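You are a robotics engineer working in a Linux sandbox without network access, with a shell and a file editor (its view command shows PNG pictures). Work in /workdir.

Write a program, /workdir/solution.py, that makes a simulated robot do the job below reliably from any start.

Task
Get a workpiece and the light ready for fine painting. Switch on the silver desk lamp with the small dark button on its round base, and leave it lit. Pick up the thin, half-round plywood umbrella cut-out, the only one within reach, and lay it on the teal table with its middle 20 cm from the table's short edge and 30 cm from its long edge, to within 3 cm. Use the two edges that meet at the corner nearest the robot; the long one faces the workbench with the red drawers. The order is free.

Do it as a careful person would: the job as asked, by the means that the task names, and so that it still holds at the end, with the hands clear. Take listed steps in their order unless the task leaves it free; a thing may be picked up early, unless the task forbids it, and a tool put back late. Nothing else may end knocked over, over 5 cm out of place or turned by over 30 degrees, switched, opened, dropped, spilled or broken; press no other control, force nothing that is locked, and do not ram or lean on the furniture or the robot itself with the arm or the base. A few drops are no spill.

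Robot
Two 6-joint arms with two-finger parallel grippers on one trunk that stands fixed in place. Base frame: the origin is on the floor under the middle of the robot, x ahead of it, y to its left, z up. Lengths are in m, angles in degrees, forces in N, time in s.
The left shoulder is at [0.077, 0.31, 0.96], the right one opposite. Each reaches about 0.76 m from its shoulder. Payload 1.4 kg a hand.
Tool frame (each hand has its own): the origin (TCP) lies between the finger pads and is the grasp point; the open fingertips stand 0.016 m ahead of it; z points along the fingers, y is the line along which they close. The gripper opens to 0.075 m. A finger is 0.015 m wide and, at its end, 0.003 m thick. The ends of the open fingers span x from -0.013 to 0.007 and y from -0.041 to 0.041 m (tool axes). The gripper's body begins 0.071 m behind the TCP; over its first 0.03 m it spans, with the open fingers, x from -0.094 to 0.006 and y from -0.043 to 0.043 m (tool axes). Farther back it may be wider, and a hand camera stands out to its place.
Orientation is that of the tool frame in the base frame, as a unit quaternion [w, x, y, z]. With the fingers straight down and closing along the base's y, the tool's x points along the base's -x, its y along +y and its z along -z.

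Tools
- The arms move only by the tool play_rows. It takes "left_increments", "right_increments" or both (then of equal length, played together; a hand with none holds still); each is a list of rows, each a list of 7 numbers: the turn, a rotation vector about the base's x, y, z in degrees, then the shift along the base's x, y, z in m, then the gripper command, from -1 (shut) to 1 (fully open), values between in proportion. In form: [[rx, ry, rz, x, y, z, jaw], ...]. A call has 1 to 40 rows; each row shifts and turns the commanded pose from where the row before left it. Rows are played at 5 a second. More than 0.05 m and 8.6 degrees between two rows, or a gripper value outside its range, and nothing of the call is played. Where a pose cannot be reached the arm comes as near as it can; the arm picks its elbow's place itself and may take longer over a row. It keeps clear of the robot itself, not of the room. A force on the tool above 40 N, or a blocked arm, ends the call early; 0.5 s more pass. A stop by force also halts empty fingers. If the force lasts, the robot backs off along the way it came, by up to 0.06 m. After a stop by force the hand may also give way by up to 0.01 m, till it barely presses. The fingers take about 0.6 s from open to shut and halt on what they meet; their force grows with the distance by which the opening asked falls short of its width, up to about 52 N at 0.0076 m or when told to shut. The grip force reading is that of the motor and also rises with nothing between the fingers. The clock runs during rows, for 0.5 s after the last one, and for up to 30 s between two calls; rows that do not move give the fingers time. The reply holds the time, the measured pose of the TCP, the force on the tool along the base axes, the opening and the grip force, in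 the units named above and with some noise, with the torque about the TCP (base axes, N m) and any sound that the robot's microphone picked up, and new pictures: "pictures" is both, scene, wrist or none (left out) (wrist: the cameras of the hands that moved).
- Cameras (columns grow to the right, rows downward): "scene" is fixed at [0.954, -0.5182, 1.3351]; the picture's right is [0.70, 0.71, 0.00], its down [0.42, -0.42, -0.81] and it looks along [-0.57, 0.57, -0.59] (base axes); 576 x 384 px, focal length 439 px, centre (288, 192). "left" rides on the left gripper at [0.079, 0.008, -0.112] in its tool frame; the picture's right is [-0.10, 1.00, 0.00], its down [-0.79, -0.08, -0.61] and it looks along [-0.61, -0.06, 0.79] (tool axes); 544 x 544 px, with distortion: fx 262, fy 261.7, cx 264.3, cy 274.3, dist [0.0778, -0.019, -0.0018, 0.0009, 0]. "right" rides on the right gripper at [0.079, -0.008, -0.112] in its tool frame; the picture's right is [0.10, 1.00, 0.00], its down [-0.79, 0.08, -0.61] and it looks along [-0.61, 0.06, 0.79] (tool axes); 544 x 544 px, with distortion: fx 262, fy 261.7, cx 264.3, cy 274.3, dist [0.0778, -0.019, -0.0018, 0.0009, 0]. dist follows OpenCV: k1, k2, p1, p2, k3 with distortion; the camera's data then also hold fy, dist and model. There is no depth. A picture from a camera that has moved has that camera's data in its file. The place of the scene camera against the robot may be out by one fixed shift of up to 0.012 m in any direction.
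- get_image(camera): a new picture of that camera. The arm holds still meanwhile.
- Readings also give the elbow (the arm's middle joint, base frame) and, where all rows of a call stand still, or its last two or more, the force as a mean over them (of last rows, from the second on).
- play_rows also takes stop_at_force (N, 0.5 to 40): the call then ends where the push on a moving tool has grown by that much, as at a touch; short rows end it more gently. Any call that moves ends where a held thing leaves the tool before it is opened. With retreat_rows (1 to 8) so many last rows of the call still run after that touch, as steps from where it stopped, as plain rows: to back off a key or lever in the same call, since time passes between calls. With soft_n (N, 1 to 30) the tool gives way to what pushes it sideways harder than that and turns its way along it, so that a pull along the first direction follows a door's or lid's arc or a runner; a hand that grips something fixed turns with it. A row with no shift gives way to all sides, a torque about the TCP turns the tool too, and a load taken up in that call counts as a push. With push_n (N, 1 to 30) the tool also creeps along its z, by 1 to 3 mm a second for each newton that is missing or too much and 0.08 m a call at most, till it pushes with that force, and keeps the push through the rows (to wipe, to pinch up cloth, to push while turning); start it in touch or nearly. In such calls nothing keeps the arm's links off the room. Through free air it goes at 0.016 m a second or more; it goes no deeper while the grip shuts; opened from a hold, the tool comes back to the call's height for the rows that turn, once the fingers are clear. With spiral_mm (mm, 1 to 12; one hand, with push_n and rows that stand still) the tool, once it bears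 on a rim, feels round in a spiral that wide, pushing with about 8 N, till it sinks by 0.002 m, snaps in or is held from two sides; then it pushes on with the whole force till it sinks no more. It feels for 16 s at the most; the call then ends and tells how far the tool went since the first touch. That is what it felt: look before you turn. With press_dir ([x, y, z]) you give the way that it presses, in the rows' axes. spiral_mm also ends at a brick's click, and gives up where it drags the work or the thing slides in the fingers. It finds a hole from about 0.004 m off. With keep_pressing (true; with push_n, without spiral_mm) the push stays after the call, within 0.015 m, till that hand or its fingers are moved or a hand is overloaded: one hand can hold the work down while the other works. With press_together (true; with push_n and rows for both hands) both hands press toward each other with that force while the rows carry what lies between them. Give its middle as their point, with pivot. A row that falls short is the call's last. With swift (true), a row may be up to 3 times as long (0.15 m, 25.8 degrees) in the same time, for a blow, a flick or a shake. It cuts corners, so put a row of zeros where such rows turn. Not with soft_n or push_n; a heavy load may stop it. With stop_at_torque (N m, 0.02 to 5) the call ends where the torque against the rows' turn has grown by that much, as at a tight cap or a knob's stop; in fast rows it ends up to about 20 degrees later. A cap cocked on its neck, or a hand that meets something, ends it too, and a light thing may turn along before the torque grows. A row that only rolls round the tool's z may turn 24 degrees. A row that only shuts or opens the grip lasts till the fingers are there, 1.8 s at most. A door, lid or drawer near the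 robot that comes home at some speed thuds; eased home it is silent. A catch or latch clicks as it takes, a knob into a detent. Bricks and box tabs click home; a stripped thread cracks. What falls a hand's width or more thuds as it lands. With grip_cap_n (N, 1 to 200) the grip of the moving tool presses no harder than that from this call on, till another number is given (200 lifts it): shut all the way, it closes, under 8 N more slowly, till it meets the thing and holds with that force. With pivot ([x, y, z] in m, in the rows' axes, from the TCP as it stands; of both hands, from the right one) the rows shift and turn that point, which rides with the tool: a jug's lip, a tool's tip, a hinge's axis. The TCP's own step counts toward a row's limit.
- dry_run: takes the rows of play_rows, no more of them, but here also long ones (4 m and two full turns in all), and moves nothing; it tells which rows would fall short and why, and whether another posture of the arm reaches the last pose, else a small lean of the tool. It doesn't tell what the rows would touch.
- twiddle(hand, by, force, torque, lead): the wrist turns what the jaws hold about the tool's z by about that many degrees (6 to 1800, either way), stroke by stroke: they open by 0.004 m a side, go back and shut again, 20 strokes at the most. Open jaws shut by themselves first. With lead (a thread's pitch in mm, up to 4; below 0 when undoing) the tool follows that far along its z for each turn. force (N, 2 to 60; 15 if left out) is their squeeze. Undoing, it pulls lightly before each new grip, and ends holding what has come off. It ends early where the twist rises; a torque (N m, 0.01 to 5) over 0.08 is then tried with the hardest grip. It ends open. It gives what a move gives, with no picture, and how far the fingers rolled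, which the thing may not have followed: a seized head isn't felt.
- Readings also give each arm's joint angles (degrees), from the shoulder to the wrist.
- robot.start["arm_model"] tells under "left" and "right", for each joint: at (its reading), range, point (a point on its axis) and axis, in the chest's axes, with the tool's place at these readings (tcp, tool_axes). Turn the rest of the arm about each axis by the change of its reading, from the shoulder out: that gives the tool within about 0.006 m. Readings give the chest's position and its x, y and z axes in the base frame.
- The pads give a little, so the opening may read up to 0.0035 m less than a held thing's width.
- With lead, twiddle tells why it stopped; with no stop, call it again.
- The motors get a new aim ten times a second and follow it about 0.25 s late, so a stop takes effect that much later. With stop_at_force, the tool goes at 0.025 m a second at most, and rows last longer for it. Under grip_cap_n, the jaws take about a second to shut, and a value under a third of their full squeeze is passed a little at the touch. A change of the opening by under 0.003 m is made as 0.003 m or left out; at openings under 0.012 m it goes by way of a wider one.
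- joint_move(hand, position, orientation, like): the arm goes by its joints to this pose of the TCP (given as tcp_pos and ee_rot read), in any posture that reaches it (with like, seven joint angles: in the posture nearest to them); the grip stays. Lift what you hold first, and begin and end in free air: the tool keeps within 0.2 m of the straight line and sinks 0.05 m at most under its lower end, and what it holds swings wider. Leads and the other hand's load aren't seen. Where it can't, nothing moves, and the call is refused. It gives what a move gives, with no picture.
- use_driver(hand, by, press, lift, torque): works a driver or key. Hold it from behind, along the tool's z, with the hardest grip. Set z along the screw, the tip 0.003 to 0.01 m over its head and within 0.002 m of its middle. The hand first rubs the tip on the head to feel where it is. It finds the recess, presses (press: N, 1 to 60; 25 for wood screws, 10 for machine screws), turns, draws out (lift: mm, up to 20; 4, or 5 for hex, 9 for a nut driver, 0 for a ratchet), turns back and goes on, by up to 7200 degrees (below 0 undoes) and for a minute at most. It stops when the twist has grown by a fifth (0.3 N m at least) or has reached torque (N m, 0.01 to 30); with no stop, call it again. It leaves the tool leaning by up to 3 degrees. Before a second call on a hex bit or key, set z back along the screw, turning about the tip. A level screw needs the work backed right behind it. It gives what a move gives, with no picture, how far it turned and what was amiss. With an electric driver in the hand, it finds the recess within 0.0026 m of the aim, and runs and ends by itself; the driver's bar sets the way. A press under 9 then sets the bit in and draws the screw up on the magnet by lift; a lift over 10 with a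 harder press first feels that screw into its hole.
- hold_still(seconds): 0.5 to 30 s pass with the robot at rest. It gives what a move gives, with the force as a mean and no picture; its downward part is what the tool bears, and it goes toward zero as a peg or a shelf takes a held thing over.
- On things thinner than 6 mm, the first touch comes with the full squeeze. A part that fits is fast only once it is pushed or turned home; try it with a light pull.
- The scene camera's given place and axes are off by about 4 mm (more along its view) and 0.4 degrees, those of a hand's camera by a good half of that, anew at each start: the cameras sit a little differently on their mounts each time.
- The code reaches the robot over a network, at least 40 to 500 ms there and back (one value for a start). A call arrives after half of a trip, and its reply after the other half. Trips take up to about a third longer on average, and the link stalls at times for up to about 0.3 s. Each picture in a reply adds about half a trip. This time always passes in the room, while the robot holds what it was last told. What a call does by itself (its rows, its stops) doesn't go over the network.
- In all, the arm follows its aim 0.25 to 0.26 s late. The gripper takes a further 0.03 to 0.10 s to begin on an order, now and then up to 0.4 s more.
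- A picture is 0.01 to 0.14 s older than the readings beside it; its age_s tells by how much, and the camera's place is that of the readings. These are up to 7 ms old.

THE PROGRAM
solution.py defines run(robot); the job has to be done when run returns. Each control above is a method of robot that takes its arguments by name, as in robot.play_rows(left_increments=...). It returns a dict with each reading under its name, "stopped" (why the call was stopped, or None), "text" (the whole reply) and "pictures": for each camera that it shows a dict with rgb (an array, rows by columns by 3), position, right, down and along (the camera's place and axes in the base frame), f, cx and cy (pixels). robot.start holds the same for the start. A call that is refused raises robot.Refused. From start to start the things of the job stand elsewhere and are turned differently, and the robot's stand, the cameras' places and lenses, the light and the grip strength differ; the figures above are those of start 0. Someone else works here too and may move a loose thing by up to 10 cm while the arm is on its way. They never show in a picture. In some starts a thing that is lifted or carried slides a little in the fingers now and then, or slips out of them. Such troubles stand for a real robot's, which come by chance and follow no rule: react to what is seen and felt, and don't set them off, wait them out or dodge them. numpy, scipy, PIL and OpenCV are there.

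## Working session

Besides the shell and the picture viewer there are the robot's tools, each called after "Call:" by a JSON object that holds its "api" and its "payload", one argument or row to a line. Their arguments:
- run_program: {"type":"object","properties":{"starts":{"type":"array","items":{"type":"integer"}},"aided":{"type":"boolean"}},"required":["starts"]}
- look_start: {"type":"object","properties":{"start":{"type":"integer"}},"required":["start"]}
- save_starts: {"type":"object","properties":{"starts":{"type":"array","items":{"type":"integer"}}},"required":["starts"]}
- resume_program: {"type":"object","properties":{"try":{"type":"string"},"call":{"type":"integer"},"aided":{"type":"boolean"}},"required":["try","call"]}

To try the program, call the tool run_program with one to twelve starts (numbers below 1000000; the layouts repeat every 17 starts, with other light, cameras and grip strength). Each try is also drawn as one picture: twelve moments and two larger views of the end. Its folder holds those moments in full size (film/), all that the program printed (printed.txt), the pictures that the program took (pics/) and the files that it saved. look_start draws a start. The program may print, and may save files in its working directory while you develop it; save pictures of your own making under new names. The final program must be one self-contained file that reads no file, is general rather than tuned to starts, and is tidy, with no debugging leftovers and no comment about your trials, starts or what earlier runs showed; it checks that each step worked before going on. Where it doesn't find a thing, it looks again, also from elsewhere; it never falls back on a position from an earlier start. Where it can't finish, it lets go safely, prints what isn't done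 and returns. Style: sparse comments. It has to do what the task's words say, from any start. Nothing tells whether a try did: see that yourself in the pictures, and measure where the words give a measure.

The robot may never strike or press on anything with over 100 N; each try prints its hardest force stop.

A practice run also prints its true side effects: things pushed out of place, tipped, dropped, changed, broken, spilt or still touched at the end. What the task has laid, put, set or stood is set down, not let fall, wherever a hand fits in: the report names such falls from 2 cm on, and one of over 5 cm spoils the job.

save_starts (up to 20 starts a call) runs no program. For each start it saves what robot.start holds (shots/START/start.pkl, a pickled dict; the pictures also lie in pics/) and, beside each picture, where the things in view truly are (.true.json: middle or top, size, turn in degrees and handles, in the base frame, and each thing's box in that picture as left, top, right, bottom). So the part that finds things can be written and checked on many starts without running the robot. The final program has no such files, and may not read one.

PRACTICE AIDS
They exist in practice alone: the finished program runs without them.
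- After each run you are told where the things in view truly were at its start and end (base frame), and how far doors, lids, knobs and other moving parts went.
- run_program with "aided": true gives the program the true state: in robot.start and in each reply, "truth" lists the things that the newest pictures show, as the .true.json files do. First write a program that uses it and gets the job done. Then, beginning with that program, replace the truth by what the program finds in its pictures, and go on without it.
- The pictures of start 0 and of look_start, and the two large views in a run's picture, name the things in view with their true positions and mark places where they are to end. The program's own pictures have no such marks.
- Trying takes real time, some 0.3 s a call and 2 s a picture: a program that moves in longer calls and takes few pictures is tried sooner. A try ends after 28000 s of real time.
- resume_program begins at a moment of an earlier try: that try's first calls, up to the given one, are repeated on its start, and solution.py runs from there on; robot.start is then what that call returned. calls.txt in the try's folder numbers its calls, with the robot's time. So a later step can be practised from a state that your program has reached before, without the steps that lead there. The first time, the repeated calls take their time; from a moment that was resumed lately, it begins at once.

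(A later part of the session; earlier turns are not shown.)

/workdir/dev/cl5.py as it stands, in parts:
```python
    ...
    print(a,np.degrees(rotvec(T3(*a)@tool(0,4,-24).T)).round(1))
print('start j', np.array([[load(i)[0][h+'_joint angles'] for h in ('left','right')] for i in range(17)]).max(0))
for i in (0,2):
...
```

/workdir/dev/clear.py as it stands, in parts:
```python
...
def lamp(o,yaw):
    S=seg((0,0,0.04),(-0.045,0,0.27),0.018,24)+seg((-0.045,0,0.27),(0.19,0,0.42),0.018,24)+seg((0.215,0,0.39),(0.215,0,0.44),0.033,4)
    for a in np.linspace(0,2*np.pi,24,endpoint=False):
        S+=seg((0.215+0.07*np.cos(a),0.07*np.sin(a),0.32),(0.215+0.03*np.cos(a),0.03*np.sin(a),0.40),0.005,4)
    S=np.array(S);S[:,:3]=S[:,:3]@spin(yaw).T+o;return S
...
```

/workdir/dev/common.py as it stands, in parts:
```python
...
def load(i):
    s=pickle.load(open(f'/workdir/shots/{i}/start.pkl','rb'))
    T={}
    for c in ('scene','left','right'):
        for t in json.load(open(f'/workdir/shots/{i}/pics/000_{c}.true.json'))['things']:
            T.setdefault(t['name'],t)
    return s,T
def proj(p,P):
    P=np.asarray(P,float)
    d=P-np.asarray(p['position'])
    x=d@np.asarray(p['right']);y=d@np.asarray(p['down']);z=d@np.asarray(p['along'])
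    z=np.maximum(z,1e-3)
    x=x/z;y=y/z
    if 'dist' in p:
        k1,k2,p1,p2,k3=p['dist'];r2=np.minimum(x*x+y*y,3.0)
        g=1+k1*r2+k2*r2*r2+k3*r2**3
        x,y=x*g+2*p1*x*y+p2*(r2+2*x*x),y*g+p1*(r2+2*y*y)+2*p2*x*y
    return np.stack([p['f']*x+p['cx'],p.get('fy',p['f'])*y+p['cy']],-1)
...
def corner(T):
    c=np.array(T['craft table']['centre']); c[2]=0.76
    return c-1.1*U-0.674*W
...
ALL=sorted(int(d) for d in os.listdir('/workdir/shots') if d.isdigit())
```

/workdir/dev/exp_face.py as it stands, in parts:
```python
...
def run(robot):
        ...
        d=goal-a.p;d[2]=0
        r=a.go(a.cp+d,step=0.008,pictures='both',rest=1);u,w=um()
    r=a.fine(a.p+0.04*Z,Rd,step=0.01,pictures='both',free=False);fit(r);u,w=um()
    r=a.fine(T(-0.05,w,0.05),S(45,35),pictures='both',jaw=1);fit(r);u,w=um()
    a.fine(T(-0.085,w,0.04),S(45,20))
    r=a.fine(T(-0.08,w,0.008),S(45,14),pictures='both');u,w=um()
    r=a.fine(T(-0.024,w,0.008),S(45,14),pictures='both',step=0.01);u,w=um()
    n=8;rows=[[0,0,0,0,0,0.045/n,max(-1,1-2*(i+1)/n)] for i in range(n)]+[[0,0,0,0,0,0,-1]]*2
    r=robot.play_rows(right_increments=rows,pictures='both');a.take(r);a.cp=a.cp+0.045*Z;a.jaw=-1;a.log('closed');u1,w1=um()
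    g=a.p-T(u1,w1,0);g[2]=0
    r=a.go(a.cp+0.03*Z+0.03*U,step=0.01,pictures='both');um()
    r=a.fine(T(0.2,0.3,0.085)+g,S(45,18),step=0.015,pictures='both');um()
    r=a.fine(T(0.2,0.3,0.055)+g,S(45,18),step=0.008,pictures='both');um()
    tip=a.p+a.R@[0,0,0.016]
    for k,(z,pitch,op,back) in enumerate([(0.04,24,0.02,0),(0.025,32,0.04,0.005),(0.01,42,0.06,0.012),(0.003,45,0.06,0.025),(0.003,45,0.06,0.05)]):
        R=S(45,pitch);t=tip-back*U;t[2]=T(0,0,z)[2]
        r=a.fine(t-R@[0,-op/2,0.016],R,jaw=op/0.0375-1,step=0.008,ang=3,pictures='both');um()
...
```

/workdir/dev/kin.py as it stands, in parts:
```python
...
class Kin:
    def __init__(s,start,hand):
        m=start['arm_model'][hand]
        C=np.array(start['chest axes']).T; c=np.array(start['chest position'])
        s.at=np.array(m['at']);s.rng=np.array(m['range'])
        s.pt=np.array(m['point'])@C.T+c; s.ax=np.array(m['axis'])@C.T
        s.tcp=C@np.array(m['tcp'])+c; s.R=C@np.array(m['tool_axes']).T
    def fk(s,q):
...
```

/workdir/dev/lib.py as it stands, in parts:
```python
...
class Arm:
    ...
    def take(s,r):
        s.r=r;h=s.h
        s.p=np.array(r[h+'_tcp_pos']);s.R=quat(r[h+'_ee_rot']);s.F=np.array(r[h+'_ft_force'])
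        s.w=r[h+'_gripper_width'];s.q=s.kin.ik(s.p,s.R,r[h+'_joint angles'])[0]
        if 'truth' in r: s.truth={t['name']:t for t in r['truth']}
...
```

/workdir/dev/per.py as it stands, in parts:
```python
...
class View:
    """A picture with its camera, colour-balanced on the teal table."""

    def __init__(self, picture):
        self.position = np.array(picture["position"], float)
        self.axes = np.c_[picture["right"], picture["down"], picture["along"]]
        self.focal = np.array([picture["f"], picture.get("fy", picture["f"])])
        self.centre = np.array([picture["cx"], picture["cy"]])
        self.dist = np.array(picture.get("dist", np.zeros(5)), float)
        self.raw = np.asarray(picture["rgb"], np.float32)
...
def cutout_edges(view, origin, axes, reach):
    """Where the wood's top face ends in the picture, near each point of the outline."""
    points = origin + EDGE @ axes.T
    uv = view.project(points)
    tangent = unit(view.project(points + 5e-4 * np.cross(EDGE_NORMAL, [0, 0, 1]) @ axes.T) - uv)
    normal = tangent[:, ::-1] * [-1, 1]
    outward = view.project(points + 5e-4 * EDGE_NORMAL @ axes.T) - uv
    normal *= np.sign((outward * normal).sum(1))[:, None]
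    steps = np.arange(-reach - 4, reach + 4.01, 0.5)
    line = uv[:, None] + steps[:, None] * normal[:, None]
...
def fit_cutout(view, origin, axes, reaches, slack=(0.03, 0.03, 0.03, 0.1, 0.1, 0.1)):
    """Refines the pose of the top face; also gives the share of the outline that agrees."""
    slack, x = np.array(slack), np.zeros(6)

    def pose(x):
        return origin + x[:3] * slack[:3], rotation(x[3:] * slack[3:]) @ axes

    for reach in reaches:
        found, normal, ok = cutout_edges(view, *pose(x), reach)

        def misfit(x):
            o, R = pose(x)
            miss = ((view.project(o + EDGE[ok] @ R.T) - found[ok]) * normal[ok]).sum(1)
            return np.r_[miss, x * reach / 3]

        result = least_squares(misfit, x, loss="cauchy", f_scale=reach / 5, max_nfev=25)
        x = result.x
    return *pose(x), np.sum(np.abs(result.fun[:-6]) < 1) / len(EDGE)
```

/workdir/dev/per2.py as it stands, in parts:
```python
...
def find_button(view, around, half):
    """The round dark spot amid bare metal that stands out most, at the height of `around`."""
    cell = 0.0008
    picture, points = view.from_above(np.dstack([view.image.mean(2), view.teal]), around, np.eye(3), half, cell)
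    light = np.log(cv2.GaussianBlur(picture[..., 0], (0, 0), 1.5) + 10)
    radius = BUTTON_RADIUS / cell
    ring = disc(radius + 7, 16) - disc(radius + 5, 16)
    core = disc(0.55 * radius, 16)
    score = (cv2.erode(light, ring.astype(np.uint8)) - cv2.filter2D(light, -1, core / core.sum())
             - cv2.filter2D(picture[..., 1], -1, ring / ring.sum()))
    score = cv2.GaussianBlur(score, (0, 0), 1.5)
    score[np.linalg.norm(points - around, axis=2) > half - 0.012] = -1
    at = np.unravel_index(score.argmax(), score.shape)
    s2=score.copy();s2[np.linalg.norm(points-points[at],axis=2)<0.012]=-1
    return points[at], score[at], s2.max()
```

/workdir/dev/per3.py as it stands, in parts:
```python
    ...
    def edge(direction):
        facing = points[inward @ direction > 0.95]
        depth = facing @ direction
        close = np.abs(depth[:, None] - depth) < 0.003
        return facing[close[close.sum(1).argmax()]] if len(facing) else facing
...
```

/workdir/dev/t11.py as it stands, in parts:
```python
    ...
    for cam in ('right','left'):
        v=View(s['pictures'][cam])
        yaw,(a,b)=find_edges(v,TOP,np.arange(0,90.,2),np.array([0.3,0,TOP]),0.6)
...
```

View /workdir/out/a.png

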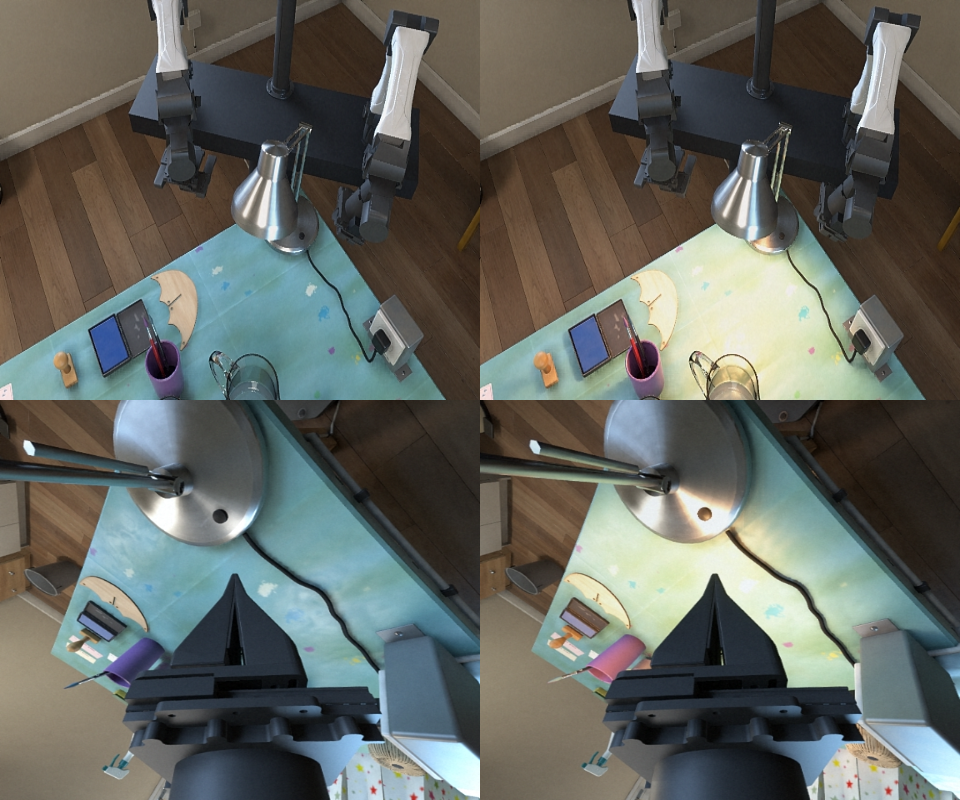

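```bash
cd /workdir/dev; cat > sol.py <<'E'
"""Lays the plywood umbrella in its place on the teal table, then switches on the desk lamp.

The cut-out is too thin to pinch off the table, so the right hand slides it part way over the
short edge and takes it by its faces. The lamp comes last, as its light washes out the wood.
A place on the table is (distance from the short edge, distance from the long edge, height).
"""
import cv2
import numpy as np
from numpy.linalg import norm
from scipy.interpolate import CubicSpline
from scipy.optimize import least_squares
from scipy.spatial.transform import Rotation

LEFT, UP = np.eye(3)[1:]
GOAL = np.array([0.2, 0.3])
NEAR_ENOUGH = 0.02

TABLE_HEIGHT, SLAB = 0.76, 0.042
TEAL = np.array([125.0, 182.0, 194.0])
BASE_RADIUS, BUTTON_RADIUS, BUTTON_HEIGHT = 0.085, 0.0065, 0.024
THICK = 0.003
WEIGHT = np.array([-0.007, -0.001, 0.0])
# The cut-out's edge in mm from its middle: the arc, then the three scallops.
OUTLINE = [
    [(-93.6, -40.5), (-92.3, -28.7), (-90.5, -17), (-87.9, -5.4), (-84.2, 5.9), (-79.2, 16.5),
     (-72.2, 26), (-63.5, 34), (-53.3, 40.3), (-42.2, 44.6), (-30.6, 47.8), (-18.8, 49.2),
     (-6.9, 47.9), (4.7, 45.1), (16.1, 41.6), (26.9, 36.6), (37.1, 30.4), (46.8, 23.4),
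     (56.3, 16.2), (65, 8), (73.1, -0.8), (80.5, -10.3), (86.7, -20.5), (92.5, -31.1),
     (96.1, -42.7)],
    [(92.9, -45), (85.6, -38.8), (77.6, -33.2), (68.2, -29.9), (58.4, -29.8), (48.8, -31.5),
     (39.9, -35.2), (32.7, -41.5), (28.5, -49.9)],
    [(27.4, -48.9), (19.8, -40.3), (9.7, -34.2), (-1.8, -32.6), (-13.1, -33.1), (-22.9, -38.9),
     (-31.3, -46.5)],
    [(-31.3, -45.7), (-39, -39.6), (-47, -33.5), (-56.7, -30.3), (-66.9, -30.1), (-76.3, -33.3),
     (-84.4, -39), (-91.2, -46.2)],
]

SHUT, OPEN = 0.0, 0.075
TIP = np.array([0.0, 0.0, 0.016])
FRICTION = np.array([0.2, 0.8, 0.3, 0.25, 0.32, 0.22])  # degrees by which each joint trails
MARGIN = np.array([2, 2, 11, 2.5, 2, 2])  # degrees kept from each joint's limits
YAW_DOUBT = np.arange(-8.0, 9.0)

OVERHANG, GRASP_PLACE, PRESS_DEPTH = 0.043, -0.022, 0.014
LOOKOUTS = [((-0.03, 0.30, 0.19), 26), ((0.0, 0.33, 0.17), 12), ((-0.06, 0.26, 0.2), 36)]
# Setting down: the lower fingertip's way back and height, the fingers' slope and their opening.
RELEASE = [(0.0, 0.04, 24, 0.02), (0.005, 0.025, 32, 0.04), (0.012, 0.01, 42, 0.06),
           (0.025, 0.003, 45, 0.06), (0.05, 0.003, 45, 0.06)]
RELEASE_CREEP = 0.008


class Trouble(Exception):
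    pass


def rotation(vector):
    return Rotation.from_rotvec(vector).as_matrix()


def rotvec(axes):
    return Rotation.from_matrix(axes).as_rotvec()


def spin(degrees):
    return rotation(np.radians(degrees) * UP)


def heading(v):
    return np.degrees(np.arctan2(v[1], v[0]))


def unit(v):
    return v / (norm(v, axis=-1, keepdims=True) + 1e-12)


def upright(normal):
    axis = np.cross(normal, UP)
    return rotation(unit(axis) * np.arctan2(norm(axis), normal[2]))


def table_axes(yaw):
    return spin(yaw) * [1, -1, 1]


def tool_axes(yaw, tilt, twist=0):
    """Fingers tilted from straight down toward the heading `yaw`, and twisted about themselves."""
    return spin(yaw) @ rotation(-np.radians(tilt) * LEFT) @ np.diag([-1, 1, -1]) @ spin(twist)


def outline_samples(step=0.002):
    points, normals = [], []
    for curve in OUTLINE:
        knots = np.c_[np.array(curve) / 1000, np.zeros(len(curve))]
        t = np.r_[0, np.cumsum(norm(np.diff(knots, axis=0), axis=1))]
        spline, s = CubicSpline(t, knots), np.arange(step / 2, t[-1], step)
        points.append(spline(s))
        normals.append(np.cross(UP, unit(spline(s, 1))))
    return np.vstack(points), np.vstack(normals)


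EDGE, EDGE_NORMAL = outline_samples()


def sample(image, uv):
    uv = uv.astype(np.float32)
    return cv2.remap(image, uv[..., 0], uv[..., 1], cv2.INTER_LINEAR)


def warmth(c):
    return (c[..., 0] - c[..., 2]) / (c[..., 0] + c[..., 2] + 10)


def disc(radius, size):
    ticks = np.arange(-size, size + 1)
    return (np.hypot(*np.meshgrid(ticks, ticks)) <= radius).astype(np.float32)


def peak(score):
    return np.unravel_index(score.argmax(), score.shape)


class View:
    """A picture with its camera, colour-balanced on the teal table."""

    def __init__(self, picture):
        self.position = np.array(picture["position"], float)
        self.axes = np.c_[picture["right"], picture["down"], picture["along"]]
        self.focal = np.array([picture["f"], picture.get("fy", picture["f"])])
        self.centre = np.array([picture["cx"], picture["cy"]])
        self.dist = np.array(picture.get("dist", np.zeros(5)), float)
        self.raw = np.asarray(picture["rgb"], np.float32)
        soft = cv2.GaussianBlur(self.raw, (0, 0), 1.0)
        r, g, b = np.moveaxis(soft, 2, 0)
        cloth = (g > 1.2 * r) & (b > 1.2 * r) & (b < 1.3 * g) & (g > 90)
        gain = TEAL / np.median(soft[cloth], 0) if cloth.sum() > 500 else np.ones(3)
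        self.image = self.raw * gain.astype(np.float32)
        soft *= gain.astype(np.float32)
        r, g, b = np.moveaxis(soft, 2, 0)
        warm = warmth(soft)
        self.table = (warm < -0.09) & (g > 1.15 * r) & (b < 1.3 * g) & (g > 45)
        self.teal = (warm < -0.09) & (g > 1.15 * r) & (b < 1.35 * g) & (g > 95)
        self.wood = (warm > 0.02) & (warm < 0.25) & (g > 125) & (g > b) & (r > 0.98 * g)

    def turn(self, by, about):
        self.position, self.axes = about + by @ (self.position - about), by @ self.axes

    def project(self, points):
        d = (points - self.position) @ self.axes
        x, y = np.moveaxis(d[..., :2] / np.maximum(d[..., 2:], 1e-3), -1, 0)
        k1, k2, p1, p2, k3 = self.dist
        r2 = np.minimum(x * x + y * y, 3.0)
        g = 1 + r2 * (k1 + r2 * (k2 + r2 * k3))
        bent = [x * g + 2 * p1 * x * y + p2 * (r2 + 2 * x * x),
                y * g + p1 * (r2 + 2 * y * y) + 2 * p2 * x * y]
        return np.clip(np.stack(bent, -1) * self.focal + self.centre, -1e4, 1e4)

    def rays(self, uv):
        flat = ((np.asarray(uv, float) - self.centre) / self.focal).reshape(-1, 1, 2)
        flat = cv2.undistortPoints(flat, np.eye(3), self.dist).reshape(-1, 2)
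        return unit(np.c_[flat, np.ones(len(flat))] @ self.axes.T)

    def inside(self, uv, margin):
        size = np.array(self.raw.shape[1::-1])
        return ((uv >= margin) & (uv <= size - 1 - margin)).all(-1)

    def from_above(self, layers, origin, axes, half, cell):
        """The layers redrawn on a square grid of a plane, and the grid's points."""
        ticks = np.arange(-round(half / cell), round(half / cell) + 1) * cell
        x, y = np.meshgrid(ticks, ticks)
        points = origin + x[..., None] * axes[:, 0] + y[..., None] * axes[:, 1]
        uv = self.project(points)
        return [sample(layer.astype(np.float32), uv) for layer in layers], points


def find_edges(view, near, yaws):
    """The table's yaw, and for its short and its long edge the length in pixels and a point."""
    mask = cv2.morphologyEx(view.table.astype(np.uint8), cv2.MORPH_OPEN, np.ones((3, 3)))
    height = view.position[2] - near[2]
    points, inward = [np.zeros((0, 3))], [np.zeros((0, 3))]
    for contour in cv2.findContours(mask, cv2.RETR_EXTERNAL, cv2.CHAIN_APPROX_NONE)[0]:
        if len(contour) > 100:
            rays = view.rays(contour[:, 0])
            p = view.position - rays * height / np.minimum(rays[:, 2:], -0.01)
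            keep = view.inside(contour[:, 0], 3) & (norm(p - near, axis=1) < 0.65)
            points.append(p[keep])
            inward.append(np.cross(UP, unit(np.roll(p, -5, 0) - np.roll(p, 5, 0)))[keep])
    points, inward = np.vstack(points), np.vstack(inward)

    def line(way):
        facing = points[inward @ way > 0.95]
        depth = facing @ way
        close = np.abs(depth[:, None] - depth) < 0.003
        return facing[close[close.sum(1).argmax()]] if len(facing) else near[None]

    def lines(yaw):
        return [line(way) for way in table_axes(yaw).T[:2]]

    def misfit(x):
        return np.concatenate([(p - p.mean(0)) @ way for p, way in zip(found, table_axes(x[0]).T)])

    yaw = max(yaws, key=lambda yaw: sum(map(len, lines(yaw))))
    found = lines(yaw)
    yaw = least_squares(misfit, [yaw]).x[0]
    edges = []
    for p, way in zip(found, table_axes(yaw).T):
        # Seen from beyond the table, the teal ends at the slab's lower edge.
        beyond = max(0, (p.mean(0) - view.position) @ way)
        edges.append((len(p), p.mean(0) + way * beyond * SLAB / height))
    return yaw, edges


def search_cutout(view, around, half):
    """The level pose at which the outline best covers wood amid teal."""
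    cell, n = 0.003, 42
    (wood, teal), points = view.from_above([view.wood, view.teal], around, np.eye(3),
                                           half + n * cell, cell)
    found = []
    for yaw in range(0, 360, 5):
        body = np.zeros((2 * n + 1, 2 * n + 1), np.uint8)
        corners = (EDGE @ spin(yaw).T)[:, :2] / cell + n
        cv2.fillPoly(body, [np.round(corners * 16).astype(np.int32)], 1, shift=4)
        ring = (cv2.dilate(body, np.ones((9, 9), np.uint8)) - body).astype(np.float32)
        body = body.astype(np.float32)
        score = cv2.filter2D(wood, -1, body - 1.5 * ring) + cv2.filter2D(teal, -1, ring / 5 - body)
        score = score[n:-n, n:-n] / body.sum()
        found.append((score.max(), points[n:-n, n:-n][peak(score)], spin(yaw)))
    return max(found, key=lambda pose: pose[0])[1:]


def cutout_edges(view, origin, axes, reach):
    """Where the wood's top face ends in the picture, near each point of the outline."""
    points = origin + EDGE @ axes.T
    uv = view.project(points)
    tangent = unit(view.project(points + 5e-4 * np.cross(EDGE_NORMAL, UP) @ axes.T) - uv)
    normal = tangent[:, ::-1] * [-1, 1]
    outward = view.project(points + 5e-4 * EDGE_NORMAL @ axes.T) - uv
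    normal *= np.sign((outward * normal).sum(1))[:, None]
    steps = np.arange(-reach - 4, reach + 4.01, 0.5)
    line = uv[:, None] + steps[:, None] * normal[:, None]
    c = sum(sample(view.image, line + k * tangent[:, None]) for k in (-1, 0, 1)) / 3
    face = sample(view.image, view.project(origin + 0.6 * EDGE @ axes.T)[None])[0]
    light = max(120, np.percentile(face[:, 0] * (warmth(face) > 0.01), 75))
    m = len(steps) - 16
    inner = (c[:, 2:2 + m] + c[:, 4:4 + m]) / 2
    change = (c[:, 11:11 + m] + c[:, 12:12 + m]) / 2 - inner
    drop = np.maximum(-change[..., 0], 0) + np.maximum(change[..., 2] - change[..., 0], 0) / 2
    score = (norm(c[:, 9:9 + m] - c[:, 7:7 + m], axis=2)
             * np.clip((warmth(inner) + 0.02) / 0.06, 0, 1)
             * np.clip((inner[..., 0] / light - 0.55) / 0.2, 0, 1)
             * np.clip(4 * drop / light, 0, 1)
             * (1 - 0.4 * (steps[8:8 + m] / reach) ** 2))
    i, j = np.arange(len(uv)), score.argmax(1)
    window = c[i[:, None], j[:, None] + np.arange(4, 13)]
    slope = np.clip(np.diff((window * change[i, j][:, None]).sum(2), axis=1), 0, None) ** 2
    offset = steps[j + 8] + slope @ np.arange(-1.75, 2, 0.5) / (slope.sum(1) + 1e-9)
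    near, far = inner[i, j] + change[i, j], c[i, j + 16]
    finger = (far.max(1) < 0.5 * light) & (warmth(far) < 0.03) & (warmth(near) < 0.05)
    found = uv + offset[:, None] * normal
    return found, normal, (score[i, j] > 0.06 * light) & ~finger & view.inside(found, 4)


def fit_cutout(view, origin, axes):
    """Refines the pose of the top face; also gives the share of the outline that agrees."""
    def pose(x):
        return origin + 0.03 * x[:3], rotation(0.1 * x[3:]) @ axes

    def misfit(x):
        middle, turned = pose(x)
        miss = ((view.project(middle + EDGE[ok] @ turned.T) - found[ok]) * normal[ok]).sum(1)
        return np.r_[miss, x * reach / 3]

    x = np.zeros(6)
    for doubt in (0.016, 0.01, 0.007, 0.004, 0.0026, 0.002):
        reach = max(3, round(doubt * view.focal[0] / norm(origin - view.position)))
        found, normal, ok = cutout_edges(view, *pose(x), reach)
        x = least_squares(misfit, x, loss="cauchy", f_scale=reach / 5, max_nfev=25).x
    return *pose(x), np.sum(np.abs(misfit(x)[:-6]) < 1) / len(EDGE)


def find_lamp_base(view, corner, axes):
    """The middle of the disc near the corner that hides the teal, or None."""
    cell = 0.003
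    (teal, seen), points = view.from_above([view.teal, np.ones_like(view.teal)],
                                           corner + axes @ [0.15, 0.15, 0.012], axes, 0.25, cell)
    on_table = (((points - corner) @ axes)[..., :2] > 0).all(2)
    radius = BASE_RADIUS / cell
    body, ring = disc(radius - 1, 36), disc(radius + 6, 36) - disc(radius + 1, 36)
    score = (cv2.filter2D(teal + 0.5 * ~on_table, -1, ring / ring.sum())
             - 2 * cv2.filter2D(np.maximum(teal, 1 - on_table * seen), -1, body / body.sum()))
    return points[peak(score)] - 0.012 * UP if score.max() > 0.15 else None


def find_button(view, around, radius):
    """The round dark spot amid bare metal that stands out most, at the height of `around`."""
    cell = 0.0008
    (grey, teal), points = view.from_above([view.image.mean(2), view.teal], around, np.eye(3),
                                           radius + 0.012, cell)
    light = np.log(cv2.GaussianBlur(grey, (0, 0), 1.5) + 10)
    size = BUTTON_RADIUS / cell
    core, ring = disc(0.55 * size, 16), disc(size + 7, 16) - disc(size + 5, 16)
    score = (cv2.erode(light, ring.astype(np.uint8)) - cv2.filter2D(light, -1, core / core.sum())
             - cv2.filter2D(teal, -1, ring / ring.sum()))
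    score = cv2.GaussianBlur(score, (0, 0), 1.5) * (norm(points - around, axis=2) < radius)
    if score.max() < 0.15:
        raise Trouble("the button is not seen")
    return points[peak(score)]


def lit_since(before, now):
    rise = (warmth(now.raw) - warmth(before.raw))[before.teal]
    return rise.size > 0 and np.mean(rise > 0.08) > 0.15


class Arm:
    """One arm, with the friction and the sag of its joints fed forward into the rows."""

    def __init__(self, robot, hand):
        self.robot, self.hand = robot, hand
        model = robot.start["arm_model"][hand]
        origin, chest = np.array(robot.start["chest position"]), np.array(robot.start["chest axes"])
        self.used = np.ptp(model["range"], axis=1) > 0
        zero, limits, points, hinges = (np.array(model[key])[self.used]
                                        for key in ("at", "range", "point", "axis"))
        self.zero, self.low, self.high = zero, limits[:, 0] + MARGIN, limits[:, 1] - MARGIN
        self.points, self.hinges = origin + points @ chest, unit(hinges @ chest)
        self.home = origin + model["tcp"] @ chest, (model["tool_axes"] @ chest).T
        self.sag, self.lag, self.opening = np.zeros(6), np.zeros(6), OPEN
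        self.read(robot.start)
        self.target = self.command = self.position, self.axes

    def read(self, reply):
        self.position = np.array(reply[self.hand + "_tcp_pos"])
        self.axes = Rotation.from_quat(np.roll(reply[self.hand + "_ee_rot"], -1)).as_matrix()
        self.tip = self.position + self.axes @ TIP
        self.width = reply[self.hand + "_gripper_width"]
        angles = np.array(reply[self.hand + "_joint angles"])[self.used]
        self.angles = self.inverse(self.position, self.axes, angles)[0]

    def view(self):
        reply = self.robot.get_image(camera=self.hand)
        self.read(reply)
        return View(reply["pictures"][self.hand])

    def forward(self, angles):
        turned, shift, points, hinges = np.eye(3), np.zeros(3), [], []
        turns = rotation(self.hinges * np.radians(angles - self.zero)[:, None])
        for point, hinge, turn in zip(self.points, self.hinges, turns):
            points.append(shift + turned @ point)
            hinges.append(turned @ hinge)
            shift, turned = shift + turned @ (point - turn @ point), turned @ turn
        position = shift + turned @ self.home[0]
        jacobian = np.c_[np.cross(hinges, position - points), 0.2 * np.array(hinges)].T
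        return position, turned @ self.home[1], jacobian

    def inverse(self, position, axes, angles):
        """The joint angles that come nearest to the pose, and by how much they miss it."""
        for _ in range(60):
            at, turned, jacobian = self.forward(angles)
            error = np.r_[position - at, 0.2 * rotvec(axes @ turned.T)]
            if norm(error) < 1e-5:
                break
            pull = jacobian.T @ error
            jacobian = jacobian * np.where(pull > 0, angles < self.high, angles > self.low)
            normal = jacobian.T @ jacobian + 1e-4 * np.eye(6)
            step = np.degrees(np.linalg.solve(normal, jacobian.T @ error))
            angles = np.clip(angles + step / max(1, norm(step) / 20), self.low, self.high)
        return angles, norm(error)

    def reaches(self, position, axes):
        return self.inverse(position, axes, self.angles)[1] < 5e-4

    def move(self, position, axes, opening=None, step=0.03, pressing=False):
        """Goes straight to the pose. Unless it is pressing, the hand first sheds any load."""
        start, turned = self.target if pressing else (self.position, self.axes)
        shift, turn = position - start, rotvec(axes @ turned.T)
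        n = int(max(norm(shift) / step, np.degrees(norm(turn)) / min(6, 400 * step))) + 1
        path = [self.angles]
        for share in np.linspace(0, 1, n + 1):
            pose = start + share * shift, rotation(share * turn) @ turned
            angles, miss = self.inverse(*pose, path[-1])
            if miss > 0.012:
                raise Trouble(f"the {self.hand} hand cannot reach")
            path.append(angles)
        path = np.array(path[1:])
        aims = []
        for angles, way in zip(path[1:], np.clip(np.diff(path, axis=0) / 0.1, -1, 1)):
            self.lag = way + (1 - np.abs(way)) * self.lag
            if not aims:
                aims.append(path[0] + self.lag * FRICTION)
            aims.append(angles + self.lag * FRICTION)
        openings = np.linspace(self.opening, self.opening if opening is None else opening, n + 1)
        self.target = position, axes
        text = self.play([self.forward(aim + self.sag)[:2] for aim in aims], openings)
        if not pressing:
            if norm(self.position - position) > 0.025:
                raise Trouble(f"the {self.hand} hand is held up")
            self.sag = np.clip(self.sag + 0.6 * (path[-1] - self.angles), -1, 1)
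        return text

    def move_tip(self, point, axes, **how):
        return self.move(point - axes @ TIP, axes, **how)

    def play(self, poses, openings):
        rows, text = [], ""
        for (position, axes), opening in zip(poses, openings):
            turn, shift = np.degrees(rotvec(axes @ self.command[1].T)), position - self.command[0]
            n = int(max(norm(turn) / 8, norm(shift) / 0.045)) + 1
            rows += [np.r_[turn / n, shift / n, 2 * opening / OPEN - 1].tolist()] * n
            self.command = position, axes
        rows += [[0.0] * 6 + rows[-1][6:]] * (2 if openings[-1] == self.opening else 4)
        self.opening = openings[-1]
        for first in range(0, len(rows), 40):
            reply = self.robot.play_rows(**{self.hand + "_increments": rows[first:first + 40]})
            self.read(reply)
            text += reply["text"]
            if reply["stopped"] or "out of reach" in text:
                self.target = self.command = self.position, self.axes
                self.lag = np.zeros(6)
                raise Trouble(f"the {self.hand} hand stopped: {reply['stopped'] or 'out of reach'}")
        return text


class Job:
    """The table is kept as the right arm reads it: each look corrects its corner and the skew
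    between the hand's true and read orientation."""

    def __init__(self, robot):
        self.robot = robot
        self.left, self.right = Arm(robot, "left"), Arm(robot, "right")
        self.yaw, self.axes, self.corner, self.skew = None, None, None, np.eye(3)
        self.middle, self.turned, self.farthest = GOAL, 0.0, 0.0
        self.holding = False

    def point(self, *place):
        return self.corner + self.axes @ place

    def place(self, point):
        return (point - self.corner) @ self.axes

    def go(self, place, axes, *opening, **how):
        self.right.move(self.point(*place), axes, *opening, **how)

    def edgewise(self, slope):
        """Fingers square to the short edge, one over the other, sloping down by `slope`."""
        return self.skew.T @ tool_axes(self.yaw, 90 - slope, 90)

    def find_table(self):
        views = [View(self.robot.start["pictures"][name]) for name in ("scene", "left", "right")]
        near = np.array([0.3, 0, TABLE_HEIGHT])
        for tilt in (0, 20, 35):
            if tilt:
                self.right.move(self.right.position, tool_axes(tilt, tilt), SHUT)
                views[2] = self.right.view()
            rough = find_edges(views[2], near, np.arange(0.0, 90, 2))[0]
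            yaws, edges = zip(*(find_edges(view, near, rough + YAW_DOUBT) for view in views))
            short, long = (max(seen, key=lambda edge: edge[0]) for seen in zip(*edges))
            if min(short[0], long[0]) > 60:
                self.yaw = yaws[0] if sum(edge[0] for edge in edges[0]) > 80 else rough
                self.axes = table_axes(self.yaw)
                inward = self.axes[:, 0]
                self.corner = long[1] + inward * ((short[1] - long[1]) @ inward)
                return
        raise Trouble("the table's corner is not seen")

    def look(self, around, half):
        """Finds the cut-out and the edges; tells whether both edges were seen."""
        view, hand = self.right.view(), self.right.position
        view.turn(self.skew, hand)
        guesses = [(self.point(*self.middle, THICK), spin(self.yaw + self.turned)),
                   search_cutout(view, self.point(*around, THICK), half)]
        origin, axes, share = max((fit_cutout(view, *guess) for guess in guesses),
                                  key=lambda fit: fit[2])
        level = upright(axes[:, 2])
        if share < 0.45 or norm(rotvec(level @ self.skew)) > np.radians(10):
            raise Trouble("the cut-out is not seen lying flat")
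        view.turn(level, hand)
        origin = hand + level @ (origin - hand)
        yaw, edges = find_edges(view, origin - THICK * UP, self.yaw + YAW_DOUBT)
        middle, seen = self.place(origin)[:2], []
        for k, (length, point) in enumerate(edges):
            distance = (origin - point) @ table_axes(yaw)[:, k]
            aloft = self.place(hand)[2] > 0.12
            seen.append(length > 40 and abs(distance - middle[k]) < 0.06 and (k == 0 or aloft))
            if seen[k]:
                middle[k] = distance
        straight = spin(self.yaw - yaw if seen[0] else 0)
        self.skew = straight @ level @ self.skew
        self.corner = hand + straight @ (origin - hand) - self.axes @ [*middle, THICK]
        self.middle, self.turned = middle, heading(straight @ level @ axes[:, 0]) - self.yaw
        return all(seen)

    def survey(self):
        found = False
        for place, tilt in LOOKOUTS:
            self.go(place, self.skew.T @ tool_axes(self.yaw, tilt), SHUT)
            try:
                complete = self.look((0.15, 0.38), 0.22)
            except Trouble:
                continue
            found, self.farthest = True, max(self.farthest, self.middle[1])
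            if complete:
                break
        if not found:
            raise Trouble("the cut-out is not seen on the table")

    def shape(self):
        """The cut-out's centre of weight on the table, and its outline about that."""
        turn = (self.axes.T @ spin(self.yaw + self.turned))[:2]
        return self.middle + turn @ WEIGHT, (EDGE - WEIGHT) @ turn.T

    def rim(self, way):
        outline = self.shape()[1]
        along, across = outline @ way, outline @ [way[1], -way[0]]
        return along[(along > 0) & (np.abs(across) < 0.004)].min()

    def stand_off(self):
        return min(self.shape()[0][0] - self.rim(np.array([-1, 0])), -OVERHANG) - 0.03

    def least_slope(self, places):
        for slope in range(14, 32, 2):
            if all(self.right.reaches(self.point(*place), self.edgewise(slope)) for place in places):
                return slope
        return 32

    def way_to_edge(self):
        """The shift that makes the cut-out overhang where the hand can lie flattest."""
        weight = self.shape()[0]
        spots = np.arange(weight[1], max(weight[1], self.farthest) + 0.001, 0.02)
        spot = min(spots, key=lambda w: self.least_slope([(-OVERHANG - 0.03, w, 0.008)]))
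        return np.array([max(0.022, self.rim(np.array([-1, 0])) - OVERHANG), spot]) - weight

    def touch(self, shift):
        """Where, and with what tool axes, the fingertips draw the cut-out without turning it."""
        weight, way = self.shape()[0], unit(shift)
        leads = np.arange(max(-0.03, 0.015 - self.rim(-way)), self.rim(way) - 0.015, 0.004)
        # The hand stays near the edge, clear of the things farther in.
        for lead in sorted(leads, key=lambda d: max(weight[0] + d * way[0], 0.14)
                           + 0.2 * abs(d - 0.014)):
            start = weight + lead * way
            end = start + shift * min(1, (start[0] - 0.02) / max(-shift[0], 1e-3))
            outward = heading(self.point(*start, 0) - self.right.points[0])
            for tilt in (29, 34):
                axes = self.skew.T @ tool_axes(outward - 10, tilt, 100)
                if all(self.right.reaches(self.point(*place, -PRESS_DEPTH) - axes @ TIP, axes)
                       for place in (start, end)):
                    return start, end, axes
        raise Trouble("the cut-out is out of reach")

    def hover(self, shift, height):
        start, _, axes = self.touch(shift)
        point = self.point(*start, 0.03) - (height - 0.03) * axes[:, 2] / -axes[2, 2]
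        self.right.move_tip(point, axes, opening=SHUT)
        self.look(self.middle, 0.12)

    def slide(self, shift):
        hand = self.right
        start, end, axes = self.touch(shift)
        hand.move_tip(self.point(*start, 0.016), axes)
        hand.move_tip(self.point(*start, -PRESS_DEPTH), axes, step=0.006, pressing=True)
        aim = end
        for _ in range(3):
            hand.move_tip(self.point(*aim, -PRESS_DEPTH), axes, step=0.008, pressing=True)
            short = end - self.place(hand.tip)[:2]
            if norm(short) < 0.004:
                break
            aim = aim + short * min(1, 0.015 / norm(short))
        self.middle = self.middle + self.place(hand.tip)[:2] - start
        hand.move(hand.position + 0.03 * UP, hand.axes, step=0.01)

    def bring_to_edge(self):
        for _ in range(6):
            for height in (0.065, 0.03):
                if self.way_to_edge()[0] > -0.008:
                    return
                self.hover(self.way_to_edge(), height)
            if self.way_to_edge()[0] <= -0.008:
                self.slide(self.way_to_edge())
                self.hover(np.array([-0.001, 0]), 0.06)
        raise Trouble("the cut-out does not come to the edge")

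    def pick_up(self):
        """Gives the TCP's place against the middle of the held cut-out."""
        self.go((-0.05, self.shape()[0][1], 0.055), self.edgewise(35), SHUT)
        self.look(self.middle, 0.12)
        if self.way_to_edge()[0] < -0.016:
            raise Trouble("the cut-out does not overhang")
        back, w = self.stand_off(), self.shape()[0][1]
        slope = self.least_slope([(back, w, 0.008), (GRASP_PLACE, w, 0.008)])
        axes = self.edgewise(slope)
        self.go((back, w, 0.04), self.edgewise(slope + 6))
        self.go((back, w, 0.008), axes, OPEN)
        self.go((GRASP_PLACE, w, 0.008), axes, step=0.01)
        # The hand rises as it shuts, so that the far end can stay on the table.
        rise = 0.18 * np.sin(np.radians(slope))
        self.go((GRASP_PLACE, w, 0.008 + rise), axes, SHUT, step=rise / 7.5, pressing=True)
        self.holding = True
        self.check_hold()
        return self.place(self.right.position)[:2] - self.middle

    def check_hold(self):
        self.holding = self.holding and self.right.width > 0.0008
        if not self.holding:
            raise Trouble("the cut-out is not in the fingers")

    def carry(self, grip):
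        start, end = self.place(self.right.position)[:2], GOAL + grip - [RELEASE_CREEP, 0]
        for place in (start + 0.15 * (end - start), end):
            slope = self.least_slope([(*place, 0.06)])
            height = 0.17 * np.sin(np.radians(slope)) + 0.022
            self.go((*place, height), self.edgewise(slope), step=0.015)
            self.check_hold()

    def lay_down(self):
        u, w, _ = self.place(self.right.position)
        self.go((u, w, 0.055), self.edgewise(18), step=0.008)
        self.holding = False
        for back, height, slope, opening in RELEASE:
            axes = self.edgewise(slope)
            point = self.point(u + TIP[2] - back, w, height) + axes[:, 1] * opening / 2
            self.right.move_tip(point, axes, opening=opening, step=0.008, pressing=True)

    def withdraw(self):
        hand = self.right
        if self.holding and hand.width > 0.0008:
            self.lay_down()
        self.holding = False
        if self.place(hand.position)[2] < 0.12:
            hand.move(hand.position - 0.05 * hand.axes[:, 2] + 0.01 * UP, hand.axes)

    def place_cutout(self):
        laid = False
        self.survey()
        for _ in range(8):
            try:
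                shift = GOAL - self.middle
                if laid and norm(shift) < 0.06:
                    self.hover(shift, 0.05)
                    self.slide(shift)
                else:
                    laid = False
                    self.bring_to_edge()
                    self.carry(self.pick_up())
                    laid = True
                    self.lay_down()
            except Trouble as trouble:
                print(f"Trying again: {trouble}.")
            self.withdraw()
            self.survey()
            if laid and norm(GOAL - self.middle) < NEAR_ENOUGH:
                print("The cut-out lies {:.1f} cm from the short edge and {:.1f} cm from the "
                      "long edge.".format(*100 * self.middle))
                return
        raise Trouble("it has not been laid in its place")

    def find_lamp(self):
        for place, tilt in LOOKOUTS:
            self.go(place, self.skew.T @ tool_axes(self.yaw, tilt), SHUT)
            view = self.right.view()
            view.turn(self.skew, self.right.position)
            base = find_lamp_base(view, self.corner, self.axes)
            if base is not None:
                return base, view
        raise Trouble("the lamp is not seen")

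    def press_button(self, base, axes, offset):
        hand = self.left
        around = np.array([*base[:2], TABLE_HEIGHT + BUTTON_HEIGHT])
        button = find_button(hand.view(), around, BASE_RADIUS + 0.015)
        for height in (0.055, 0.03):
            hand.move_tip(button + height * UP, axes)
            view = hand.view()
            button = find_button(view, button, 0.025)
        # Along the line of sight the tip meets the button even if its height is misjudged.
        sight = unit(button - view.position)
        hand.move_tip(button + offset - 0.028 * sight, axes)
        for depth in np.arange(-0.02, 0.04, 0.004):
            point = button + offset + depth * sight
            text = hand.move_tip(point, axes, pressing=True)
            if "click" in text or hand.tip[2] - point[2] > 0.011:
                break
        hand.move(hand.position + 0.03 * UP, hand.axes, step=0.01)

    def switch_lamp(self):
        base, before = self.find_lamp()
        # The left hand comes from the left and leans that way, clear of the lamp's arm.
        hand, axes = self.left, tool_axes(-81, 24, -80)
        hand.move(hand.position + 0.05 * LEFT, hand.axes, SHUT)
        lookout = base + [0.05, 0.09, 0.125]
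        for offset in np.array([(0, 0, 0), (0, 1, 0), (0, -1, 0), (1, 0, 0), (-1, 0, 0)]):
            try:
                hand.move_tip(lookout + 0.015 * offset, axes)
                self.press_button(base, axes, 0.005 * offset)
            except Trouble as trouble:
                print(f"Trying again: {trouble}.")
            hand.move_tip(lookout + 0.04 * (LEFT + UP), axes)
            if lit_since(before, self.right.view()):
                print("The lamp is lit.")
                return
        raise Trouble("it does not come on")


def run(robot):
    job = Job(robot)
    try:
        job.find_table()
    except (Trouble, robot.Refused) as trouble:
        print(f"Not done: the cut-out and the lamp, since {trouble}.")
        return
    for name, step in (("the cut-out", job.place_cutout), ("the lamp", job.switch_lamp)):
        try:
            step()
        except (Trouble, robot.Refused) as trouble:
            print(f"Not done: {name}, since {trouble}.")
E
cat > dbg.py <<'E'
import sys,time,pickle,traceback
sys.path.insert(0,'/workdir/dev')
import numpy as np
import sol
from sol import *
np.set_printoptions(precision=4, suppress=True, linewidth=220)
U=np.array([1,1,0])/2**.5; W=np.array([1,-1,0])/2**.5
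LOG=open('log.txt','w',buffering=1)
def log(*a): print(*a,file=LOG)
sol.print=lambda *a:(log('PRINT',*a),print(*a))
S=dict(truth={},n=0,job=None,Q=[],c=None)
def mm(v): return '['+' '.join('%.0f'%(1000*x) for x in np.ravel(v))+']'
def umb():
    t=S['truth'].get('wooden umbrella')
    if not t or S['c'] is None: return ''
    p=np.array(t['centre'])-S['c'];return 'TRUE %s y%s t%s'%(mm([p@U,p@W,p[2]]),t['yaw']-45,t.get('tilt'))
class Proxy:
    def __init__(s,r): s.r=r;s.start=r.start;s.Refused=r.Refused;s.note(r.start)
    def note(s,rep):
        for t in rep.get('truth',[]): S['truth'][t['name']]=t
        if S['c'] is None and 'craft table' in S['truth']:
            c=np.array(S['truth']['craft table']['centre']);c[2]=0.76;S['c']=c-1.1*U-0.674*W
        S['last']=rep
        extra=[l for l in rep['text'].split('\n') if not l.startswith(('t:','left_','right_','chest','right joints','left joints'))]
        if extra and rep is not s.start: log('   TEXT',S['n'],extra)
        if 'left_joint angles' in rep: S['Q'].append((S['n'],rep['left_joint angles'],rep['right_joint angles']))
        return rep
    def __getattr__(s,name):
        def f(**kw):
            S['n']+=1
            if PICS and name=='play_rows': kw['pictures']='both'
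            return s.note(getattr(s.r,name)(**kw))
        return f
PICS=False
def wrap(cls,name,after=None,before=None):
    f=getattr(cls,name)
    def g(*a,**k):
        if before: before(*a,**k)
        r=f(*a,**k)
        if after: after(r,*a,**k)
        return r
    setattr(cls,name,g)
def moved(r,a,p,R,*x,**k):
    j=S['job'];rep=S['last']
    log('  %3d %s at %s err %s rot %s F %s w %.4f sag %s %s'%(S['n'],a.hand[0],mm(j.place(a.position)) if j.corner is not None else '',mm((a.position-p)@(j.axes if j.axes is not None else np.eye(3))),np.degrees(rotvec(a.axes@R.T)).round(1),rep[a.hand+'_ft_force'],a.width,a.sag.round(1),'P' if k.get('pressing') else ''),umb() if PICS else '')
wrap(Arm,'move',moved)
wrap(sol,'fit_cutout',lambda r,*a:S.setdefault('sh',[]).append(round(r[2],2)))
wrap(sol,'find_edges',lambda r,*a:S.__setitem__('ed',[e[0] for e in r[1]]))
def looked(r,j,*a):
    log(' LOOK',S['n'],'share',S.pop('sh'),'edges',S['ed'],r,'mid',mm(j.middle),'y%.1f'%((j.turned+180)%360-180),umb(),'skew',np.degrees(rotvec(j.skew)).round(1),'dc',mm((j.corner-S['c'])@j.axes) if S['c'] is not None else mm(j.corner))
wrap(Job,'look',looked)
wrap(Job,'find_table',lambda r,j:log('TABLE yaw %.1f'%j.yaw,mm((j.corner-S['c'])@j.axes) if S['c'] is not None else mm(j.corner)))
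wrap(Job,'find_lamp',lambda r,j:log('BASE',mm(j.place(r[0]))))
def btn(r,*a):
    t=S['truth'].get('desk lamp switch');log(' BUTTON',S['n'],mm(r-t['handles'][0]) if t else mm(r))
wrap(sol,'find_button',btn)
def lit(r,b,n):
    rise=(warmth(n.raw)-warmth(b.raw))[b.teal];log('LIT',r,np.mean(rise>0.08).round(2),np.percentile(rise,[25,50,75,90]).round(2))
wrap(sol,'lit_since',lit)
for n in ('survey','slide','pick_up','carry','lay_down','withdraw','press_button'):
    wrap(Job,n,before=lambda j,*a,n=n,**k:log(n.upper(),mm(a[0]) if n in('slide','carry') else ''))
wrap(Job,'__init__',lambda r,j,*a:S.__setitem__('job',j))
def run(robot):
    try: sol.run(Proxy(robot))
    except Exception: log(traceback.format_exc());raise
    finally: pickle.dump(S['Q'],open('q.pkl','wb'))
E
cat > ../solution.py <<'E'
import sys
sys.path.insert(0,'/workdir/dev')
import dbg
dbg.PICS=False
run=dbg.run
E
cat > t12.py <<'E'
from common import *
import sol,time
class R: pass
res=[]
for i in ALL:
    s,T=load(i);r=R();r.start=s;j=sol.Job(r);t=time.time();j.find_table();c=corner(T)
    res.append([j.yaw-45,*((j.corner-c)@j.axes*1000)[:2],time.time()-t,np.linalg.norm(j.right.forward(j.right.angles)[0]-j.right.position)*1000])
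res=np.array(res);print(res.min(0),res.max(0))
E
python t12.py
```

```text
[ -0.9582 -37.7431 -22.4194   0.0607   0.0002] [ 0.9551 32.0015 34.2053  0.1233  0.7979]
```

Call:
{"api": "run_program", "payload": {
  "starts": [0,2],
  "aided": true
}}

```text
start 0: the program crashed; ended at 4 s after 2 calls; force stops 0; side effects: none; picture: runs/022_start0/film.png
truly, at the start (base frame, m): desk lamp switch middle [0.44, 0.109, 0.782], slid to -0.0 (shut 0.0, open 0.002); wooden umbrella middle [0.657, -0.201, 0.761], turned 45.0 degrees; craft table middle [1.532, 0.377, 0.739], turned 45.0 degrees; desk lamp middle [0.501, 0.049, 0.988], turned 79.0 degrees; desk lamp cord middle [0.582, 0.242, 0.768]; desk lamp plug middle [0.659, 0.331, 0.845], turned 45.0 degrees
truly, at the end (base frame, m): desk lamp switch middle [0.44, 0.109, 0.782], slid to -0.0 (shut 0.0, open 0.002); wooden umbrella middle [0.657, -0.201, 0.761], turned 45.0 degrees; craft table middle [1.532, 0.377, 0.739], turned 45.0 degrees; desk lamp middle [0.501, 0.049, 0.988], turned 79.0 degrees; art brush middle [0.818, -0.149, 0.853], turned 44.0 degrees; art brush middle [0.827, -0.158, 0.853], turned 46.0 degrees; ink pad middle [0.778, -0.283, 0.768], turned 45.0 degrees; brush pot middle [0.834, -0.142, 0.818], turned 45.0 degrees; desk lamp cord middle [0.582, 0.242, 0.768]; desk lamp plug middle [0.659, 0.331, 0.845], turned 45.0 degrees
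truly, parts that move: desk lamp switch slides from 0 (shut) to 2 (open) mm: -0 at the start, -0 to -0 on the way, -0 at the end
Traceback (most recent call last):
  File "/workdir/dev/dbg.py", line 64, in run
    try: sol.run(Proxy(robot))
         ~~~~~~~^^^^^^^^^^^^^^
  File "/workdir/dev/sol.py", line 711, in run
    step()
    ~~~~^^
  File "/workdir/dev/sol.py", line 632, in place_cutout
    self.survey()
    ~~~~~~~~~~~^^
  File "/workdir/dev/dbg.py", line 39, in g
    r=f(*a,**k)
  File "/workdir/dev/sol.py", line 497, in survey
    complete = self.look((0.15, 0.38), 0.22)
  File "/workdir/dev/dbg.py", line 39, in g
    r=f(*a,**k)
  File "/workdir/dev/sol.py", line 467, in look
    view, hand = self.right.view(), self.right.position
                 ~~~~~~~~~~~~~~~^^
  File "/workdir/dev/sol.py", line 341, in view
    self.read(reply)
    ~~~~~~~~~^^^^^^^
  File "/workdir/dev/sol.py", line 332, in read
    self.position = np.array(reply[self.hand + "_tcp_pos"])
                             ~~~~~^^^^^^^^^^^^^^^^^^^^^^^^
KeyError: 'right_tcp_pos'

start 2: the program crashed; ended at 4 s after 2 calls; force stops 0; side effects: none; picture: runs/022_start2/film.png
truly, at the start (base frame, m): desk lamp switch middle [0.333, 0.143, 0.782], slid to -0.0 (shut 0.0, open 0.002); wooden umbrella middle [0.563, -0.134, 0.761], turned 45.0 degrees; craft table middle [1.426, 0.413, 0.739], turned 45.0 degrees; desk lamp middle [0.395, 0.085, 0.988], turned 80.0 degrees; desk lamp cord middle [0.475, 0.277, 0.768]; desk lamp plug middle [0.553, 0.366, 0.845], turned 45.0 degrees; art brush middle [0.712, -0.114, 0.853], turned 44.0 degrees; art brush middle [0.721, -0.123, 0.853], turned 46.0 degrees; ink pad middle [0.672, -0.248, 0.768], turned 45.0 degrees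; brush pot middle [0.728, -0.106, 0.818], turned 45.0 degrees; water jug middle [0.742, 0.078, 0.865], turned -115.0 degrees; glue bottle middle [0.75, 0.254, 0.847], turned 55.0 degrees
truly, at the end (base frame, m): desk lamp switch middle [0.333, 0.143, 0.782], slid to -0.0 (shut 0.0, open 0.002); wooden umbrella middle [0.563, -0.134, 0.761], turned 45.0 degrees; craft table middle [1.426, 0.413, 0.739], turned 45.0 degrees; desk lamp middle [0.395, 0.085, 0.988], turned 80.0 degrees; desk lamp cord middle [0.475, 0.277, 0.768]; desk lamp plug middle [0.553, 0.366, 0.845], turned 45.0 degrees; art brush middle [0.712, -0.114, 0.853], turned 44.0 degrees; art brush middle [0.721, -0.123, 0.853], turned 46.0 degrees; brush pot middle [0.728, -0.106, 0.818], turned 45.0 degrees; ink pad middle [0.672, -0.248, 0.768], turned 45.0 degrees; water jug middle [0.742, 0.078, 0.865], turned -115.0 degrees; glue bottle middle [0.75, 0.254, 0.847], turned 55.0 degrees
truly, parts that move: desk lamp switch slides from 0 (shut) to 2 (open) mm: -0 at the start, -0 to -0 on the way, -0 at the end
Traceback (most recent call last):
  File "/workdir/dev/dbg.py", line 64, in run
    try: sol.run(Proxy(robot))
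         ~~~~~~~^^^^^^^^^^^^^^
  File "/workdir/dev/sol.py", line 711, in run
    step()
    ~~~~^^
  File "/workdir/dev/sol.py", line 632, in place_cutout
    self.survey()
    ~~~~~~~~~~~^^
  File "/workdir/dev/dbg.py", line 39, in g
    r=f(*a,**k)
  File "/workdir/dev/sol.py", line 497, in survey
    complete = self.look((0.15, 0.38), 0.22)
  File "/workdir/dev/dbg.py", line 39, in g
    r=f(*a,**k)
  File "/workdir/dev/sol.py", line 467, in look
    view, hand = self.right.view(), self.right.position
                 ~~~~~~~~~~~~~~~^^
  File "/workdir/dev/sol.py", line 341, in view
    self.read(reply)
    ~~~~~~~~~^^^^^^^
  File "/workdir/dev/sol.py", line 332, in read
    self.position = np.array(reply[self.hand + "_tcp_pos"])
                             ~~~~~^^^^^^^^^^^^^^^^^^^^^^^^
KeyError: 'right_tcp_pos'
```

```bash
cd /workdir/dev; python - <<'E'
s=open('sol.py').read()
s=s.replace('''        reply = self.robot.get_image(camera=self.hand)
        self.read(reply)
        return View(reply["pictures"][self.hand])
''','''        return View(self.robot.get_image(camera=self.hand)["pictures"][self.hand])
''')
open('sol.py','w').write(s)
E
```

```text
(no output)
```

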